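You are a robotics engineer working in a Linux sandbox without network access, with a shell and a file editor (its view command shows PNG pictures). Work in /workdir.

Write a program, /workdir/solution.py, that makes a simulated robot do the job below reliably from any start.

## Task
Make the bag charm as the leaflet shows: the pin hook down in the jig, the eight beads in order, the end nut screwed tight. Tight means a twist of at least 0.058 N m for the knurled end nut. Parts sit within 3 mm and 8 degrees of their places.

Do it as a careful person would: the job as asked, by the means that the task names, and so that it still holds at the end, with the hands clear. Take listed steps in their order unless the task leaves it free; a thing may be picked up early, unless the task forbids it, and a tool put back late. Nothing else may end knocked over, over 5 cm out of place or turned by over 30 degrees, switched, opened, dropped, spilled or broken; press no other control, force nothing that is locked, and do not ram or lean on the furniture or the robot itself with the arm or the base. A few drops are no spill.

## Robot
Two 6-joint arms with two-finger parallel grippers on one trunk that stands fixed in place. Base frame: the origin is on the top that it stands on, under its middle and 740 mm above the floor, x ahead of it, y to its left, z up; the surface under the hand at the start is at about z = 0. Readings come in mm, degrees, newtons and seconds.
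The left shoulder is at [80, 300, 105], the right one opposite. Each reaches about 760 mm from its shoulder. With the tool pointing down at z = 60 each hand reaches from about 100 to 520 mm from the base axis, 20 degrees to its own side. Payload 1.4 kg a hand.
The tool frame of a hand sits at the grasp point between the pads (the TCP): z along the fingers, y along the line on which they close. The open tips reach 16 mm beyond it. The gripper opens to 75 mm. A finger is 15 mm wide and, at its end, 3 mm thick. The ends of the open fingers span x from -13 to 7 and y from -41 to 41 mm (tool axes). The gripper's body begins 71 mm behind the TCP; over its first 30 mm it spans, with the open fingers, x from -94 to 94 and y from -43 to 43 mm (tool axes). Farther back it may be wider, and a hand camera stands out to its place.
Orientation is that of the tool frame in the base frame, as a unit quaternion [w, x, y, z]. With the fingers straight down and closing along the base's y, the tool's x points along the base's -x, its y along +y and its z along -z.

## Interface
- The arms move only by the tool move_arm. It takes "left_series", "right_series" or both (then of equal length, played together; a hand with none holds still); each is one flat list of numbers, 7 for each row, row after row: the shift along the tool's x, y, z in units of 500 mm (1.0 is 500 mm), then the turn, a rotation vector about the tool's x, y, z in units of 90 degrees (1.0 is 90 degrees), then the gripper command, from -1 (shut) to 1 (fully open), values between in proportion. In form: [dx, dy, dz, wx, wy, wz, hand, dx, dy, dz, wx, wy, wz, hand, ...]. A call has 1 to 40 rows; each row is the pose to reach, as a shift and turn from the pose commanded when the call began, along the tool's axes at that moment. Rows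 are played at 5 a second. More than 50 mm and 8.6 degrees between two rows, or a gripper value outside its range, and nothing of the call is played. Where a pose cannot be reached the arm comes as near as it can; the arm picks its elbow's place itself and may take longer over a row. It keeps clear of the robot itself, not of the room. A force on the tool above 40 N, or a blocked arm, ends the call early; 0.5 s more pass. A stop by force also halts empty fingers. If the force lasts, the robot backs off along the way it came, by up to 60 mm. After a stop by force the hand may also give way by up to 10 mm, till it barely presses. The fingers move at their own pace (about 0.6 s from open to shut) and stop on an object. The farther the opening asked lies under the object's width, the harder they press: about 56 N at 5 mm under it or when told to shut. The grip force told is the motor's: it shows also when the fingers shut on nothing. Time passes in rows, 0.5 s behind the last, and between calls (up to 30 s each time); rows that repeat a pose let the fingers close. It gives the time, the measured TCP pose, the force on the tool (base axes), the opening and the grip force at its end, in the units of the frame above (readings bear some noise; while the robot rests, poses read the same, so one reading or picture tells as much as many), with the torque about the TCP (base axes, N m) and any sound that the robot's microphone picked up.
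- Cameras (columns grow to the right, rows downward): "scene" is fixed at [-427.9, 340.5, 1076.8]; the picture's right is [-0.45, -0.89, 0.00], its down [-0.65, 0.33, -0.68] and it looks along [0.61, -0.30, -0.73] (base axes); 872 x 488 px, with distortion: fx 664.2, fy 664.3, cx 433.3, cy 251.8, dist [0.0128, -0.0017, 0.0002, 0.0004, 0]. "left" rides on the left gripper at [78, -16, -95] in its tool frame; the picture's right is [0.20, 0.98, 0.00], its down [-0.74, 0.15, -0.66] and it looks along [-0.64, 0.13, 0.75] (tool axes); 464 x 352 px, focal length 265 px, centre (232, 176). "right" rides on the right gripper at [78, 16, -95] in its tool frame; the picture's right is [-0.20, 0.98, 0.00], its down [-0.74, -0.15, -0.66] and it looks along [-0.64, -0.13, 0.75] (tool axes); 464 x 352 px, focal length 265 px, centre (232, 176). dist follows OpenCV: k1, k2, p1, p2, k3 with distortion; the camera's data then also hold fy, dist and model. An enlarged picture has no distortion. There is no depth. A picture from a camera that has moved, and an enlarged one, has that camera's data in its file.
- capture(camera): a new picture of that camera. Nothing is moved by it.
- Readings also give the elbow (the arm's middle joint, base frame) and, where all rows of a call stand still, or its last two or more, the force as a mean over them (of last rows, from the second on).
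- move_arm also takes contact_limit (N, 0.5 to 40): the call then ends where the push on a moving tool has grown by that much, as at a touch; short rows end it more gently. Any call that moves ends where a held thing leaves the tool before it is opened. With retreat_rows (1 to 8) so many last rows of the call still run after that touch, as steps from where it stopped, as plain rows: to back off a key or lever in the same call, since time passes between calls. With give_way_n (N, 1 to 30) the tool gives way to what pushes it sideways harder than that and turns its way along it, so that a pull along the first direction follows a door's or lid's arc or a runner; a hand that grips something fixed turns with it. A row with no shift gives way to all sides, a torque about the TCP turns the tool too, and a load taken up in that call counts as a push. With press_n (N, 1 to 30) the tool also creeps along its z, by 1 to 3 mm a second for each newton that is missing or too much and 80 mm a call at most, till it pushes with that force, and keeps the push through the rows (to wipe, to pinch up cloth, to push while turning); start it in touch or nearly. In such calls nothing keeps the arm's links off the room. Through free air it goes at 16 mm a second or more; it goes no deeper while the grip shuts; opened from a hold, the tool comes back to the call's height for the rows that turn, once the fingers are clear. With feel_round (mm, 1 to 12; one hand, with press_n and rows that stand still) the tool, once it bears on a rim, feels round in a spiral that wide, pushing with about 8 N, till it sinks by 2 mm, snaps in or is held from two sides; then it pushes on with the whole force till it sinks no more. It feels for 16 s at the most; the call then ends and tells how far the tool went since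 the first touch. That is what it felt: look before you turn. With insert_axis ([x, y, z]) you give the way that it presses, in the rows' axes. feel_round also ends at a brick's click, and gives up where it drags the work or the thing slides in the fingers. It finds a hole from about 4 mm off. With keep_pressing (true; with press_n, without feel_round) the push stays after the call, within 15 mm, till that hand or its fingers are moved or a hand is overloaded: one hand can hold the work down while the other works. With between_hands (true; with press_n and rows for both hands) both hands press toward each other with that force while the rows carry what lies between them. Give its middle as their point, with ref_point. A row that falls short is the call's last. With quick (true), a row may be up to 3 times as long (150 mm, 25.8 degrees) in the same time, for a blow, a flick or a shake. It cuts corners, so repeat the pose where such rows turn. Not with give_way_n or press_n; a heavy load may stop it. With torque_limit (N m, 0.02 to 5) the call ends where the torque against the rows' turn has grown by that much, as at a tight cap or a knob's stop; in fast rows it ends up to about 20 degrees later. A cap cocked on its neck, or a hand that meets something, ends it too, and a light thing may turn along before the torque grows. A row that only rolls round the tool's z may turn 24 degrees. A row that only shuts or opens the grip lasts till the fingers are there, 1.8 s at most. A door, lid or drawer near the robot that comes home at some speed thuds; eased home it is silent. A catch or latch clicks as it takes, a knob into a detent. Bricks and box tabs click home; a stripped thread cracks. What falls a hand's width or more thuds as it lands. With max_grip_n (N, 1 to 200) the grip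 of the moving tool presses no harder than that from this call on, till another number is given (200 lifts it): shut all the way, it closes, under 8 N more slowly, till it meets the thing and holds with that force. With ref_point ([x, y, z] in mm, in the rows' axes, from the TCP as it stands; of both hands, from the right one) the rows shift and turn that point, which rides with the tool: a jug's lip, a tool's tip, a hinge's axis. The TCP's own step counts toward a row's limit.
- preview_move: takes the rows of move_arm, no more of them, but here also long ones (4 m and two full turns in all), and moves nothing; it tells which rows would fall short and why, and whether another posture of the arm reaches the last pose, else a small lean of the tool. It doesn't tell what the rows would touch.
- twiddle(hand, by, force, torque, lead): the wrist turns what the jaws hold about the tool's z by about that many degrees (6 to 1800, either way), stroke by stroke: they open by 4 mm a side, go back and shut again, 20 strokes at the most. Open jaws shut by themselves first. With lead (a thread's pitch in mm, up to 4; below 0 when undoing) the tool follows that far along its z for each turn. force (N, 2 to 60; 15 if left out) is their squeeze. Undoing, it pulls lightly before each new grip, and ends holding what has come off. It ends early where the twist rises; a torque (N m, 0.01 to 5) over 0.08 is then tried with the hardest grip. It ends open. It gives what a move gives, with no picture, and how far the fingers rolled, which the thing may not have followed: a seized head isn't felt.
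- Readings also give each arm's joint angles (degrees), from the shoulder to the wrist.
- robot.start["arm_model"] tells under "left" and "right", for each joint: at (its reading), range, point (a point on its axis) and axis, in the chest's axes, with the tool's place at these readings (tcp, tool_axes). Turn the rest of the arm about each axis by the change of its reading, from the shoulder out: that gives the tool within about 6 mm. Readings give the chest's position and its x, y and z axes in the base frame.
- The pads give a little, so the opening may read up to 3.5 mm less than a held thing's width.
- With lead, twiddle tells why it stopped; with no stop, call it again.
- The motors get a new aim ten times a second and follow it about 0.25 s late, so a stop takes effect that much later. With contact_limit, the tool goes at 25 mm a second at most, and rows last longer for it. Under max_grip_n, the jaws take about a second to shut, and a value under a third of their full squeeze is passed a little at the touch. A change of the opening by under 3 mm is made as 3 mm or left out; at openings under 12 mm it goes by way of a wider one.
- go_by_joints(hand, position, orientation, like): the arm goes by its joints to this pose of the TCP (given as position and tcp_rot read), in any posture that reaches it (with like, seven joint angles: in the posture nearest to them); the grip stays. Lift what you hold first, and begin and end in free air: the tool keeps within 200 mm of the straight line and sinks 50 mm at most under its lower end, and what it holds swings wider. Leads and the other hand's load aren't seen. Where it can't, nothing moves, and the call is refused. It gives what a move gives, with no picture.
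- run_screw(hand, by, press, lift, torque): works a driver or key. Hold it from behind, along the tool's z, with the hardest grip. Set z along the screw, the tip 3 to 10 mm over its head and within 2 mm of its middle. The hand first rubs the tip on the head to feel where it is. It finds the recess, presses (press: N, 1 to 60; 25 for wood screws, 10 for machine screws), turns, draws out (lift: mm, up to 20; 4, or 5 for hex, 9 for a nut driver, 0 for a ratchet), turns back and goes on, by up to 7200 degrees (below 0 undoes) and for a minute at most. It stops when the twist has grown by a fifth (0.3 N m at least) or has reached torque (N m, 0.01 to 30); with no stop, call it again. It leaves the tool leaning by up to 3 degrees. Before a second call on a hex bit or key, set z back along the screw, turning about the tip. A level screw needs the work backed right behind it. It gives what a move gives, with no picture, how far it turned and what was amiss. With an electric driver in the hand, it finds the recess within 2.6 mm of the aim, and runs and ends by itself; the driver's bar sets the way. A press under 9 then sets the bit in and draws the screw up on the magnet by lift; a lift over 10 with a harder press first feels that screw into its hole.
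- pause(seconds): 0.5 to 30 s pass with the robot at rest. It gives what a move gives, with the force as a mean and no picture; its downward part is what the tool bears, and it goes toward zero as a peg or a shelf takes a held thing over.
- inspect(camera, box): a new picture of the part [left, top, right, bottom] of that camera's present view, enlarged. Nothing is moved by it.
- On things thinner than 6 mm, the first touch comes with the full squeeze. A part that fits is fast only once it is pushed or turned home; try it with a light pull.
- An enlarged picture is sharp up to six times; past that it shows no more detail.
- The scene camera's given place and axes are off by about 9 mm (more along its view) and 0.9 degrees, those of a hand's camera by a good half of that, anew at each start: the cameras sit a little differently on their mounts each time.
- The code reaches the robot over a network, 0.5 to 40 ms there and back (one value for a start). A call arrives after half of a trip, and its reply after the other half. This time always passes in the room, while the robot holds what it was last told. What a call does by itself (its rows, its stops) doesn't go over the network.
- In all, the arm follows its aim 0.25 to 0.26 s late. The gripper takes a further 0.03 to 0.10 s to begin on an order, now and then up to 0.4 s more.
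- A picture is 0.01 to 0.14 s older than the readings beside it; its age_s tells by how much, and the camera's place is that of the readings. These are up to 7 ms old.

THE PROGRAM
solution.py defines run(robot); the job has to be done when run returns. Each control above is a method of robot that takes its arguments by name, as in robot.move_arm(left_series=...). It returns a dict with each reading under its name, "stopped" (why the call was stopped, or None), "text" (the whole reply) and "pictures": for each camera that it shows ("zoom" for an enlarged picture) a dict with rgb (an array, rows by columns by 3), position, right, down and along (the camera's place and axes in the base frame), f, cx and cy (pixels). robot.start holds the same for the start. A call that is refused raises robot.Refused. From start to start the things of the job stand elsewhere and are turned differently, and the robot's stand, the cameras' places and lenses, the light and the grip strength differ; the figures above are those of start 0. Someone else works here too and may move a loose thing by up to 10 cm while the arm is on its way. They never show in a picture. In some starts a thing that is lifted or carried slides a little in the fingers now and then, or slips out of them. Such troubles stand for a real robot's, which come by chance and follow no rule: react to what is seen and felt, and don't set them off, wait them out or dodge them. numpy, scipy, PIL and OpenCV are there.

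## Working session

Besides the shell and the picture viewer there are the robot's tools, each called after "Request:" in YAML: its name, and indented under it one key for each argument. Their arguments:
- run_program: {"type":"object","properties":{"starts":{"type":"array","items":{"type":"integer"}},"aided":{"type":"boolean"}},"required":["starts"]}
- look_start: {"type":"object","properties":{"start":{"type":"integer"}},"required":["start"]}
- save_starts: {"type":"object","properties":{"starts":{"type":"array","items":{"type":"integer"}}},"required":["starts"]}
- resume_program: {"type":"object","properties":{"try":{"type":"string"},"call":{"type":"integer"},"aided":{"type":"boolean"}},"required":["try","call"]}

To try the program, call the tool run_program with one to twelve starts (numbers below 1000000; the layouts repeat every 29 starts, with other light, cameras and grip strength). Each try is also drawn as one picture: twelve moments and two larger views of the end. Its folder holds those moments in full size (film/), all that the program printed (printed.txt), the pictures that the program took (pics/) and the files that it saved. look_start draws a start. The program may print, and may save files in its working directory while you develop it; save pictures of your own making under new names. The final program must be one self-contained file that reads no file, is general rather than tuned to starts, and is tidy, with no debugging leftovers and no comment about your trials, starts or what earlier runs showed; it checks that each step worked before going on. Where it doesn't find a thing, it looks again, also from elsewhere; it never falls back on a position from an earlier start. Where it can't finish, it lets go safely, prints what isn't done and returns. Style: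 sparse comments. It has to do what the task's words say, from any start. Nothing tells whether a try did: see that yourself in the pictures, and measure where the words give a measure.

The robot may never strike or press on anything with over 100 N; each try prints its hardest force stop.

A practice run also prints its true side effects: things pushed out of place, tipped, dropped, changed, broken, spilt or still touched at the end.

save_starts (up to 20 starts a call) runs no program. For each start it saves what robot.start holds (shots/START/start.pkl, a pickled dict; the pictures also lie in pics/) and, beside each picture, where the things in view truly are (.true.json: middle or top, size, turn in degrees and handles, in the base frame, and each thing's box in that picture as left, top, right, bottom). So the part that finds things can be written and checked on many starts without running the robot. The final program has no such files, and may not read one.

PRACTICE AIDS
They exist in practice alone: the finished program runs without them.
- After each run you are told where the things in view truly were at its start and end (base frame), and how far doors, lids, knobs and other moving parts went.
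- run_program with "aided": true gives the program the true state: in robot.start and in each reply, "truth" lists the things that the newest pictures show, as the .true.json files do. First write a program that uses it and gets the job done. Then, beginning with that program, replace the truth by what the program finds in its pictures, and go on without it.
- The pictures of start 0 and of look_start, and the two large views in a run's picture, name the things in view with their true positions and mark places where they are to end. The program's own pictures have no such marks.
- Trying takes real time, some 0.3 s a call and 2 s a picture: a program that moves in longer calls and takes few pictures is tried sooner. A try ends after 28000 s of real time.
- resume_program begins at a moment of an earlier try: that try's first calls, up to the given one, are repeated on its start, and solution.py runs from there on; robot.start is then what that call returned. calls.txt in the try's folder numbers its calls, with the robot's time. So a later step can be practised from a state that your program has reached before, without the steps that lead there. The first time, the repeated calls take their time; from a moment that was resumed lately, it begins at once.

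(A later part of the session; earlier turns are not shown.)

```bash
cd /workdir; ls; wc -l src/*.py; cat runs/023_start5/out.txt | head -100
```

```text
__pycache__
build.sh
pics
runs
shots
solution.py
src
start0
tile.py
tmp
   161 src/arm.py
   125 src/calib.py
   103 src/dev.py
    37 src/devlib.py
    48 src/exp1.py
    29 src/exp10.py
    39 src/exp11.py
    32 src/exp12.py
    26 src/exp13.py
    23 src/exp2.py
    37 src/exp3.py
    24 src/exp4.py
    26 src/exp5.py
    24 src/exp6.py
    16 src/exp7.py
    25 src/exp8.py
    38 src/exp9.py
   263 src/find.py
    32 src/full.py
   617 src/job.py
   155 src/kin.py
    91 src/kin0.py
   197 src/plan.py
   279 src/scene.py
   302 src/shapes.py
   126 src/survey.py
   272 src/vision.py
    82 src/world.py
  3229 total
   8 c2 right [126.  272.    4.5] 30/45:-10o(-82) 45/30:-10o(-73) 45/45:-10o(-73) 60/30:-10o(-68) 60/45:-8o(-68) 75/30:-10o(-68) 75/45:-6b(-59) 90/30:-9o(-64) 90/45:-6b(-46) 105/30:-7o(-52) 105/45:-6b(-32) 120/30:-10?(-44) 120/45:-10?(-22) 135/45:-10?(-15)
  26 c2 left [126.  272.    4.5] -165/-30:-13b(-81) -150/-45:-13b(-81) -150/-30:-13b(-78) -150/-15:-13b(-81) -135/-45:-12b(-64) -135/-30:-13b(-71) -135/-15:-12b(-71) -135/0:-13b(-73) -120/-45:-12?(-51) -120/-30:-12b(-56) -120/-15:-13b(-66) -120/0:-12b(-68) -105/-45:-12?(-44) -105/-30:-12?(-45) -105/-15:-12b(-53) -105/0:-13?(-65) -105/15:-13b(-68) -90/-45:-13?(-38) -90/-30:-12?(-40) -90/-15:-12b(-41) -90/0:-13b(-54) -90/15:-12b(-67) -75/-45:-9b(-30) -75/-30:-12?(-32) -75/-15:-12b(-46) -75/0:-12b(-41) -75/15:-12b(-57) -60/-45:-9b(-22) -60/-30:-12?(-32) -60/-15:-11b(-55) -60/0:-12b(-58) -60/15:-12b(-49) -45/-45:-9?(-16) -45/-30:-12?(-29) -45/-15:-11?(-59) -45/0:-12b(-74) -45/15:-13?(-62) -30/-45:-9?(-12) -30/-30:-12?(-26) -30/-15:-11?(-58) -30/0:-12b(-78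) -30/15:-13b(-71) -15/-45:-9?(-8) -15/-30:-12?(-22) -15/-15:-11?(-50) -15/0:-11b(-66) -15/15:-12b(-62) 0/-45:-9?(-12) 0/-30:-12?(-17) 0/-15:-11?(-40) 0/0:-12b(-48) 0/15:-12b(-44) 15/-45:-9b(-23) 15/-30:-12?(-23) 15/-15:-11b(-29) 15/0:-12b(-31) 15/15:-12b(-49) 30/-45:-9b(-32) 30/-30:-12?(-33) 30/-15:-12b(-33) 30/0:-12b(-42) 30/15:-12b(-58) 45/-45:-12?(-41) 45/-30:-11?(-41) 45/-15:-12b(-41) 45/0:-13b(-55) 45/15:-12b(-68) 60/-45:-12?(-45) 60/-30:-12b(-45) 60/-15:-12b(-54) 60/0:-13b(-65) 60/15:-13b(-68) 75/-45:-11?(-52) 75/-30:-12b(-57) 75/-15:-13b(-66) 75/0:-12b(-67) 90/-45:-12b(-65) 90/-30:-13b(-72) 90/-15:-12b(-71) 90/0:-13b(-73) 105/-45:-12b(-82) 105/-30:-13b(-79) 105/-15:-13b(-82) 120/-45:-13b(-80) 120/-30:-13b(-80) 135/-45:-13b(-81) 135/-30:-13b(-90) 150/-45:-13b(-83)
  48 c2 left [126. 206.   9.] -180/-45:-11b(-45) -180/-30:-13b(-45) -180/-15:-13b(-45) -180/0:-13?(-41) -165/-45:-12b(-31) -165/-30:-12b(-31) -165/-15:-12b(-32) -165/0:-12b(-31) -150/-45:-12?(-28) -150/-30:-11?(-21) -150/-15:-12b(-24) -150/0:-12b(-25) -150/15:-13?(-25) -135/-45:-13?(-45) -135/-30:-12?(-20) -135/-15:-11b(-20) -135/0:-12b(-22) -135/15:-12?(-26) -120/-45:-8b(-30) -120/-30:-12?(-25) -120/-15:-11b(-25) -120/0:-12b(-25) -120/15:-12b(-25) -120/30:-12b(-32) -105/-45:-10?(-27) -105/-30:-13?(-28) -105/-15:-10?(-28) -105/0:-11b(-28) -105/15:-12b(-27) -105/30:-12b(-30) -90/-45:-11?(-23) -90/-30:-13?(-23) -90/-15:-11?(-23) -90/0:-11b(-42) -90/15:-12b(-45) -90/30:-11b(-37) -75/-30:ok(-16) -75/-15:-11?(-24) -75/0:-10b(-56) -75/15:-11b(-74) -75/30:-12b(-67) -60/-30:ok(-7) -60/-15:-11?(-21) -60/0:-10b(-58) -60/15:-12b(-88) -60/30:-13b(-83) -45/-30:ok(2) -45/-15:-11?(-15) -45/0:-5b(-45) -45/15:-11b(-61) -45/30:-12b(-59) -30/-30:ok(10) -30/-15:-11?(-4) -30/0:-10b(-26) -30/15:-11b(-33) -30/30:-11b(-29) -15/-45:-11?(15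) -15/-30:-13?(15) -15/-15:-11?(8) -15/0:-11b(-5) -15/15:-12b(-10) -15/30:-11b(-27) 0/-45:-10?(7) 0/-30:-12?(6) 0/-15:-10b(6) 0/0:-11b(-7) 0/15:-12b(-20) 0/30:-12b(-32) 15/-45:ok(-0) 15/-30:-11?(-1) 15/-15:-11b(-7) 15/0:-12b(-17) 15/15:-12b(-26) 15/30:-12b(-31) 30/-45:-12?(-10) 30/-30:-11?(-11) 30/-15:-11b(-19) 30/0:-12b(-24) 30/15:-12b(-25) 45/-45:-11?(-21) 45/-30:-12b(-25) 45/-15:-12b(-26) 45/0:-12b(-26) 45/15:-11b(-26) 60/-45:-12b(-35) 60/-30:-12b(-35) 60/-15:-13b(-35) 60/0:-12b(-35) 75/-45:-13b(-51) 75/-30:-13b(-51) 75/-15:-13b(-49) 75/0:-13?(-42) 90/-45:-13b(-66) 90/-30:-13b(-61) 90/-15:-13b(-54) 105/-45:-14b(-81) 120/-45:-14b(-93) 165/-15:-12b(-53)
  57 c2 left [  91.  -178.     4.5] -165/15:-10?(-26) -165/30:-10?(-13) -165/45:-10?(-11) -150/15:-12?(-22) -150/30:-11?(-6) -150/45:-11?(-2) -135/15:-10?(-23) -135/30:-10?(-3) -135/45:-10?(6) -120/15:-8o(-21) -120/30:-10?(2) -120/45:-10?(12) -105/15:-8o(-18) -105/30:ok(5) -105/45:ok(9) -90/15:-8o(-21) -90/30:-2b(-2) -90/45:ok(-4) -75/15:-8o(-23) -75/30:-4b(-12) -75/45:-7b(-26) -60/15:-8o(-21) -60/30:-9b(-21) -60/45:-9b(-22) -45/15:-8o(-29) -45/30:-10b(-28) -45/45:-10b(-29) -30/15:-11?(-31) -30/30:-10b(-30) -30/45:-10b(-39) -15/15:-8o(-30) -15/30:-8o(-31) -15/45:-6b(-42) 15/-45:ok(-13) 15/-30:ok(-14) 15/-15:ok(-15) 15/0:-10?(-17) 30/-45:ok(-3) 30/-30:ok(-5) 30/-15:ok(-22) 30/0:ok(-21) 150/-45:-12?(-88) 150/-30:-12?(-63) 150/-15:-12?(-32) 165/-45:-12?(-91) 165/-30:-12?(-67) 165/-15:-12?(-39) 165/0:-11?(-34)
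```

```bash
cd /workdir; cat src/exp13.py
```

```text
import re
def preview(arm, joints, grip):
    points, axes = fk(arm.side, np.array(joints)); p, R = arm.aim
    rows = np.c_[(points - p) @ R / 500, rotvec(R.T @ axes) / (np.pi / 2), np.full(len(points), grip / 37.5 - 1)]
    return arm.robot.real.preview_move(**{arm.side + "_series": rows.ravel().tolist()})['text']
def run(robot):
    b = dev_bench(robot)
    b.leaflet = find_leaflet([b.make_view(b.scene, b.robot.start["pictures"]["scene"])])[0]
    for arm in b.arms.values(): arm.errors = arm.errors * 0; b.park(arm)
    data = []
    for side, place in (('right', (126, 272, 4.5)), ('left', (126, 272, 4.5)), ('left', (126, 206, 9)), ('left', (91, -178, 4.5))):
        arm = b.arms[side]; place = np.array(place, float); out = []
        for h in range(-180, 180, 15):
            for t in (-45, -30, -15, 0, 15, 30, 45):
                R = orient(h * DEG, t * DEG); p = place - R @ [1.4, 0, 14.8]
                q, room = arm.reach(np.array([p - d * R[:, 2] for d in (90, 50, 35, 25, 15, 10, 5, 0)]), R)
                if room[1:].min() < 2: continue
                q = q[room > 0]; q0 = arm.aimed_joints
                up = q[0] + np.array([0, -.4, .08, .12, 0, 0])
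                path = list(np.linspace(q0, up, 9)[1:]) + list(np.linspace(up, q[0], 4)[1:-1]) + list(q)
                text = preview(arm, path, 28); data.append((side, place, h, t, np.array(path), text))
                rows = re.search(r'row ([\d, ]+)', text)
                bad = [] if 'fall short' not in text else [int(x) - len(path) for x in rows[1].replace(',', ' ').split()]
                out.append('%d/%d:%s(%.0f)' % (h, t, 'ok' if not bad else '%d%s' % (bad[0], 'o' if 'other arm' in text else 'b' if 'body' in text else '?'), leeway(arm, q[-1], b.other(arm))))
        say(side, place, ' '.join(out))
    pickle.dump(dict(data=data, joints={s: a.joints for s, a in b.arms.items()}), open('guard.pkl', 'wb'))
```

```bash
cd /workdir; cat src/kin.py src/world.py src/arm.py
```

```text
"""Makes the beaded bag charm: pin into the jig, eight beads in order, end nut tight.

Lengths are in mm and angles in radians, unless a name or a call says degrees.
"""
import itertools

import cv2
import numpy as np
from scipy import ndimage
from scipy.optimize import least_squares
from scipy.spatial.transform import Rotation

SIDE = {"left": 1, "right": -1}
DOWN = np.diag([-1.0, 1.0, -1.0])
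X, Y, UP = np.eye(3)
DEG = np.pi / 180


class Trouble(Exception):
    """A step did not work."""


# ---------------------------------------------------------------- geometry

def spin(axis, angle):
    angle = np.asarray(angle, float)
    i, j = (axis + 1) % 3, (axis + 2) % 3
    R = np.zeros(angle.shape + (3, 3))
    R[..., axis, axis] = 1
    R[..., i, i] = R[..., j, j] = np.cos(angle)
    R[..., j, i] = np.sin(angle)
    R[..., i, j] = -np.sin(angle)
    return R


def norm(v):
    return np.linalg.norm(v, axis=-1)


def unit(v):
    v = np.asarray(v, float)
    return v / np.maximum(norm(v), 1e-9)[..., None]


def turn(vector):
    return Rotation.from_rotvec(vector).as_matrix()


def rotvec(R):
    return Rotation.from_matrix(R).as_rotvec()


def across(v, direction):
    return v - (v @ direction) * direction


def meeting_point(eyes, rays):
    flat = [np.eye(3) - np.outer(ray, ray) for ray in rays]
    return np.linalg.solve(sum(flat), sum(P @ eye for P, eye in zip(flat, eyes)))


def wrap(angle, period=2 * np.pi):
    return (angle + period / 2) % period - period / 2


def bearing(v):
    return np.arctan2(v[..., 1], v[..., 0])


def angle_between(a, b):
    return np.arccos(np.clip(np.sum(unit(a) * unit(b), -1), -1, 1))


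def axes_along(z):
    """The least turn that brings the vertical to z."""
    axis = np.cross(UP, z)
    return turn((unit(axis) if norm(axis) > 1e-9 else X) * angle_between(UP, z))


def orient(heading, tilt):
    """Tool axes: the closing line level, the fingers leaning ahead by tilt."""
    return spin(2, heading) @ spin(1, -np.asarray(tilt)) @ DOWN


def grid(*ranges):
    return [g.ravel() for g in np.meshgrid(*ranges, indexing="ij")]


# -------------------------------------------------------------- kinematics

UPPER_ARM = np.array([0, 0, 264.0])
FOREARM = np.array([245.0, 0, 60])
WRIST = np.array([0, 0, -74.0])
HAND = np.array([-44, 0, -166.3])


def shoulder(side):
    return np.array([60.0, 300.0 * SIDE[side], 105.0])


def chain(side, q):
    """Shoulder, elbow, wrist, wrist centre and TCP, and the tool's axes."""
    q = np.moveaxis(np.asarray(q, float), -1, 0)
    R = spin(2, q[0])
    points = [shoulder(side) + R @ (20 * X)]
    for pitch, link in ((q[1], UPPER_ARM), (q[2] - np.pi / 2, FOREARM), (q[3] - np.pi / 2, WRIST)):
        R = R @ spin(1, pitch)
        points.append(points[-1] + R @ link)
    R = R @ spin(0, -q[4]) @ spin(2, -q[5])
    points.append(points[-1] + R @ HAND)
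    return np.stack(points, -2), R @ DOWN


def fk(side, q):
    points, R = chain(side, q)
    return points[..., 4, :], R


def ik(side, p, R):
    """Joint angles for a pose, and their least distance from a limit in degrees."""
    R = R @ DOWN
    c = p - R @ HAND - shoulder(side)
    yaw = bearing(c)
    M = spin(2, -yaw) @ R
    pitch = np.arctan2(M[..., 0, 2], M[..., 2, 2])
    x = norm(c[..., :2]) - 20 - WRIST[2] * np.sin(pitch)
    z = c[..., 2] - WRIST[2] * np.cos(pitch)
    upper, fore = norm(UPPER_ARM), norm(FOREARM)
    stretch = (x * x + z * z - upper ** 2 - fore ** 2) / (2 * upper * fore)
    bend = np.arccos(np.clip(stretch, -1, 1))
    lean = np.arctan2(x, z) - np.arctan2(fore * np.sin(bend), upper + fore * np.cos(bend))
    elbow = bend + np.arctan2(FOREARM[2], FOREARM[0])
    q = np.stack([yaw, lean, elbow, pitch + np.pi - lean - elbow,
                  np.arcsin(np.clip(M[..., 1, 2], -1, 1)), -np.arctan2(M[..., 1, 0], M[..., 1, 1])], -1)
    return q, joint_room(q)


def joint_room(q):
    low, high = np.array([[-148, -88, 28, -88, -88, -118], [148, 118, 175, 88, 88, 118]])
    return np.minimum(q / DEG - low, high - q / DEG).min(-1)


def gravity_load(side, q):
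    """Rough torque of the arm's weight about each joint, in N m."""
    points, R = chain(side, q)
    q = np.asarray(q)
    across = spin(2, q[..., 0]) @ Y
    wrist_axis = -spin(2, q[..., 0]) @ spin(1, q[..., 1:4].sum(-1) - np.pi) @ X
    axes = [across, across, across, wrist_axis, R[..., 2]]
    P = np.moveaxis(points, -2, 0)
    masses = [(1.4, (P[0] + P[1]) / 2), (1.0, (P[1] + P[2]) / 2), (0.45, (P[2] + P[3]) / 2),
              (0.4, P[3] + R @ [0, 0, 20]), (0.6, P[3] + R @ [8, 0, 90])]
    load = [sum(m * np.sum(np.cross(c - P[min(j, 3)], -UP) * axes[j], -1) for m, c in masses[j:])
            for j in range(5)]
    return 9.81e-3 * np.stack([0 * load[0]] + load, -1)


# --------------------------------------------------------------- obstacles

LEAFLET_WIDTH, LEAFLET_LENGTH, LEAFLET_LEAN = 420.0, 297.0, 27 * DEG
# the camera mast and the arms' feet, as rods with a radius
POSTS = [(0 * UP, 40 * UP, 52), (0 * UP, np.array([-90.0, 0, 700]), 36)]
POSTS += [(shoulder(side) * [1, 1, 0], shoulder(side), 48) for side in SIDE]


def hand_spheres(side, opening):
    """The gripper as rows of x, y, z and radius in the tool's axes."""
    finger = [(14.4, (-3.5, 0.5, 4.4), 1.6), (10, (-7, -1, 4.6), 1.9), (5, (-11.5, -3.5, 4.6), 2.2),
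              (-1, (-16, -6, 4.3), 2.6), (-8, (-20, -8, 3.5), 3.5), (-17, (-23, -10, 2), 6),
              (-30, (-30, -15, 0), 9), (-48, (-44, -23, -2), 13)]
    rows = [(x, s * (opening / 2 + r), z, r) for z, xs, r in finger for x in xs for s in (-1, 1)]
    rows += [(x, y, -86, 19) for x in (-77, -55, -33, -11) for y in (-26, 0, 26)]
    rows += [(-44, 0, -120, 34), (-44, 0, -166, 42), (82, -16 * SIDE[side], -100, 21),
             (50, -10 * SIDE[side], -115, 11), (15, -5 * SIDE[side], -128, 11)]
    return np.array(rows, float)


def arm_spheres(points, R, hand):
    """Centres and radii of spheres that cover an arm's links; the hand's come first."""
    centres = [points[..., 4:, :] + hand[:, :3] @ np.swapaxes(R, -1, -2)]
    radii = [hand[:, 3]]
    for link, shares, radius in ((2, (0, 0.5), 44), (1, (0, 0.2, 0.4, 0.6, 0.8), 44), (0, (0.3, 0.55, 0.8), 38)):
        a, b = points[..., link:link + 1, :], points[..., link + 1:link + 2, :]
        centres.append(a + np.array(shares)[:, None] * (b - a))
        radii.append([radius] * len(shares))
    return np.concatenate(centres, -2), np.concatenate(radii)


def to_box(points, centre, yaw, half):
    d = np.abs((points - centre) @ spin(2, yaw)) - half
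    return norm(np.maximum(d, 0)) + np.minimum(d.max(-1), 0)


def to_rod(points, a, b, radius):
    along = np.clip((points - a) @ (b - a) / max((b - a) @ (b - a), 1e-9), 0, 1)
    return norm(points - a - along[..., None] * (b - a)) - radius


def to_feet(points):
    plates = [to_box(points, shoulder(side) * [1, 1, 0], 0.0, np.array([37, 102, 20])) for side in SIDE]
    return np.min(plates + [to_rod(points, *post) for post in POSTS], 0)


def to_leaflet(points, foot, yaw):
    """The leaflet's lower edge runs along its x through foot; it leans back toward its y."""
    x, y, z = np.moveaxis((points - foot) @ spin(2, yaw), -1, 0)
    d = np.stack([z * np.sin(LEAFLET_LEAN) - y * np.cos(LEAFLET_LEAN), np.abs(x) - LEAFLET_WIDTH / 2,
                  z - LEAFLET_LENGTH * np.cos(LEAFLET_LEAN)], -1)
    return norm(np.maximum(d, 0)) + np.minimum(d.max(-1), 0)


def find_path(start, goal, clearance, margin):
    """Joint-space corners of a short way that keeps the margin, except near its ends."""
    ends = clearance(np.array([start, goal])) - 1.0

    def clear(a, b):
        q = np.linspace(a, b, int(np.abs(b - a).sum() / (3 * DEG)) + 2)
        allowed = np.minimum(ends[0] + 150 * np.abs(q - start).max(1), ends[1] + 150 * np.abs(q - goal).max(1))
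        return np.all(clearance(q) >= np.minimum(margin, allowed))

    def raised(q, by):
        return np.clip(q + by * np.array([0, -1.0, 0.2, 0.3, 0, 0]), [-9, -1.2, 0.6, -1.4, -9, -9], [9, 9, 2.9, 1.4, 9, 9])

    ways = [[]]
    for by in np.array([6, 12, 20, 30, 45]) * DEG:
        ways += [[raised((start + goal) / 2, by)], [raised(start, by), raised(goal, by)]]
    rng = np.random.default_rng(0)
    for spread in np.linspace(10, 45, 300) * DEG:
        vias = np.array([start, goal]) + rng.normal(0, spread, (2, 6)) * [0.6, 1, 1, 1, 0.6, 0.6]
        vias = raised(vias, spread)
        if joint_room(vias).min() > 5:
            ways += [list(vias[:1]), list(vias[1:]), list(vias)]
    for vias in ways:
        path = [start] + vias + [goal]
        if all(clear(a, b) for a, b in zip(path, path[1:])):
            return path
    raise Trouble("no clear way for the arm")


# -------------------------------------------------------------------- arms

def picture_axes(picture):
    axes = np.array([picture["right"], picture["down"], picture["along"]], float).T
    return Rotation.from_matrix(axes).as_matrix()


class Arm:
    """One arm with its camera. Joint angles are the motors'; poses are true ones, by the calibration."""

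    # joint offsets, sag per N m, camera shift and turn, shift and tilt of the arm's foot, wrist play
    USUAL = np.r_[np.array([0, 0.4, 0, 0, 0, 0, 0, 0.03, 0.08, 0.2, 0.6, 0]) * DEG, np.zeros(6), 2.7, 0, 0,
                  np.array([0, -0.9, 0.3]) * DEG]
    SPREAD = np.r_[np.array([1, 0.7, 0.7, 2.8, 1.8, 3, 0.001, 0.06, 0.1, 0.4, 0.6, 0.3]) * DEG, 3.5, 3.5, 9.0,
                   [0.5 * DEG] * 3, 3.5, 3.0, 3.0, np.array([0.35, 0.4, 0.2]) * DEG]

    def __init__(self, robot, side):
        self.robot, self.side = robot, side
        self.errors = self.USUAL.copy()
        self.reading = robot.start
        self.aim = self.read_pose()
        self.grip, self.load, self.refused = self.opening, np.zeros((0, 4)), []
        picture = robot.start["pictures"][side]
        p, R = self.aim
        self.mount = R.T @ (picture["position"] - p), R.T @ picture_axes(picture)

    @property
    def opening(self):
        return self.reading[self.side + "_opening"]

    def read_pose(self):
        w, *xyz = self.reading[self.side + "_tcp_rot"]
        return np.array(self.reading[self.side + "_position"]), Rotation.from_quat(xyz + [w]).as_matrix()

    @property
    def joints(self):
        return ik(self.side, *self.read_pose())[0]

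    @property
    def aimed_joints(self):
        return ik(self.side, *self.aim)[0]

    @property
    def pose(self):
        return self.pose_at(self.joints)

    @property
    def aimed_pose(self):
        return self.pose_at(self.aimed_joints)

    def joint_error(self, q, errors):
        load = gravity_load(self.side, q)
        return errors[:6] + errors[6:12] * load + np.eye(6)[4] * errors[23] * np.tanh(load / 0.1)

    def foot(self, errors):
        place, tilt = shoulder(self.side) * [1, 1, 0], turn([*errors[21:23], 0])
        return place + errors[18:21] + 235 * errors[3] * X - tilt @ place, tilt

    def links(self, q, errors=None):
        errors = self.errors if errors is None else errors
        points, R = chain(self.side, q + self.joint_error(q, errors))
        shift, tilt = self.foot(errors)
        return shift + points @ tilt.T, tilt @ R

    def pose_at(self, q, errors=None):
        points, R = self.links(q, errors)
        return points[..., 4, :], R

    def reach(self, p, R):
        """Joint angles for a pose, and the room that the motors have left there in degrees."""
        shift, tilt = self.foot(self.errors)
        bent, room = ik(self.side, (p - shift) @ tilt, tilt.T @ R)
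        q = bent - self.joint_error(bent - self.joint_error(bent - self.errors[:6], self.errors), self.errors)
        return q, np.minimum(joint_room(q), room + 3)

    def spheres(self, q, opening):
        return arm_spheres(*self.links(q), np.r_[hand_spheres(self.side, opening), self.load])

    def camera_in_tool(self, errors=None):
        errors = self.errors if errors is None else errors
        return self.mount[0] + self.mount[1] @ errors[12:15], self.mount[1] @ turn(errors[15:18])

    def camera_pose(self, q, errors=None):
        p, R = self.pose_at(q, errors)
        shift, axes = self.camera_in_tool(errors)
        return p + R @ shift, R @ axes

    def picture_joints(self, picture):
        R = picture_axes(picture) @ self.mount[1].T
        return ik(self.side, picture["position"] - R @ self.mount[0], R)[0]

    def play(self, joints, grips=None, **options):
        """Plays joint angles as rows; gives why a limit among the options stopped them, or None."""
        points, axes = fk(self.side, joints)
        grips = np.broadcast_to(self.grip if grips is None else grips, len(joints))
        for first in range(0, len(joints), 40):
            part = slice(first, first + 40)
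            p, R = self.aim
            rows = np.c_[(points[part] - p) @ R / 500, rotvec(R.T @ axes[part]) / (np.pi / 2),
                         np.clip(grips[part] / 37.5 - 1, -1, 1)]
            self.reading = self.robot.move_arm(**{self.side + "_series": rows.ravel().tolist()}, **options)
            self.aim, self.grip = (points[part][-1], axes[part][-1]), grips[part][-1]
            why = self.reading["stopped"]
            if why and "limit" in "".join(options) and self.opening > 1:
                self.aim = self.read_pose()
                return why
            if why or (self.strayed(2.5) and any("out of reach" in key for key in self.reading)):
                self.aim = self.read_pose()
                self.refused.append(joints[part][-1])
                raise Trouble(why or "the arm fell short of a pose")
        return None

    def strayed(self, by):
        p, R = self.read_pose()
        return norm(p - self.aim[0]) + 150 * norm(rotvec(R.T @ self.aim[1])) > by

    def pace(self, joints, step):
        """Rows along a finely sampled way: even steps, eased at both ends."""
        points, axes = fk(self.side, joints)
        turns = norm(rotvec(np.swapaxes(axes[:-1], 1, 2) @ axes[1:]))
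        cost = np.maximum(norm(np.diff(points, axis=0)) / step, turns / min(7.5 * DEG, step * 0.5 * DEG))
        cost = np.r_[0, np.cumsum(cost + 1e-9)]
        count = int(np.ceil(cost[-1])) + 1
        speed = np.ones(count)
        speed[[0, -1]] = 0.5
        at = np.cumsum(speed) / speed.sum() * cost[-1]
        return np.stack([np.interp(at, cost, j) for j in joints.T], 1)

    def follow(self, corners, step=36.0, grip=None):
        corners = [self.aimed_joints] + list(corners)
        fine = np.concatenate([np.linspace(a, b, 40) for a, b in zip(corners, corners[1:])])
        self.play(self.pace(fine, step), grip)
        if self.strayed(10):
            self.aim = self.read_pose()

    def line(self, p, R=None, step=12.0, grip=None, **options):
        """Moves the aim straight to a pose."""
        p0, R0 = self.aimed_pose
        share = np.linspace(0, 1, 30)[:, None]
        swing = np.zeros(3) if R is None else rotvec(R0.T @ R)
        joints, room = self.reach(p0 + share * (p - p0), R0 @ turn(share * swing))
        if room.min() < min(0, room[0] - 0.5):
            raise Trouble("a pose is out of reach")
        return self.play(self.pace(joints, step), grip, **options)

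    def shift(self, by, swing=(0, 0, 0), **options):
        p, R = self.aimed_pose
        return self.line(p + by, turn(swing) @ R, **options)

    def go(self, p, R=None, tolerance=0.7, tries=3, **options):
        """Moves straight until the pose that is read is the given one."""
        R = self.pose[1] if R is None else R
        for _ in range(tries):
            why = self.shift(p - self.pose[0], rotvec(R @ self.pose[1].T), **options)
            if why or norm(p - self.pose[0]) < tolerance:
                return why

    def set_grip(self, opening, **options):
        return self.play(np.array([self.aimed_joints] * 2), opening, **options)
```

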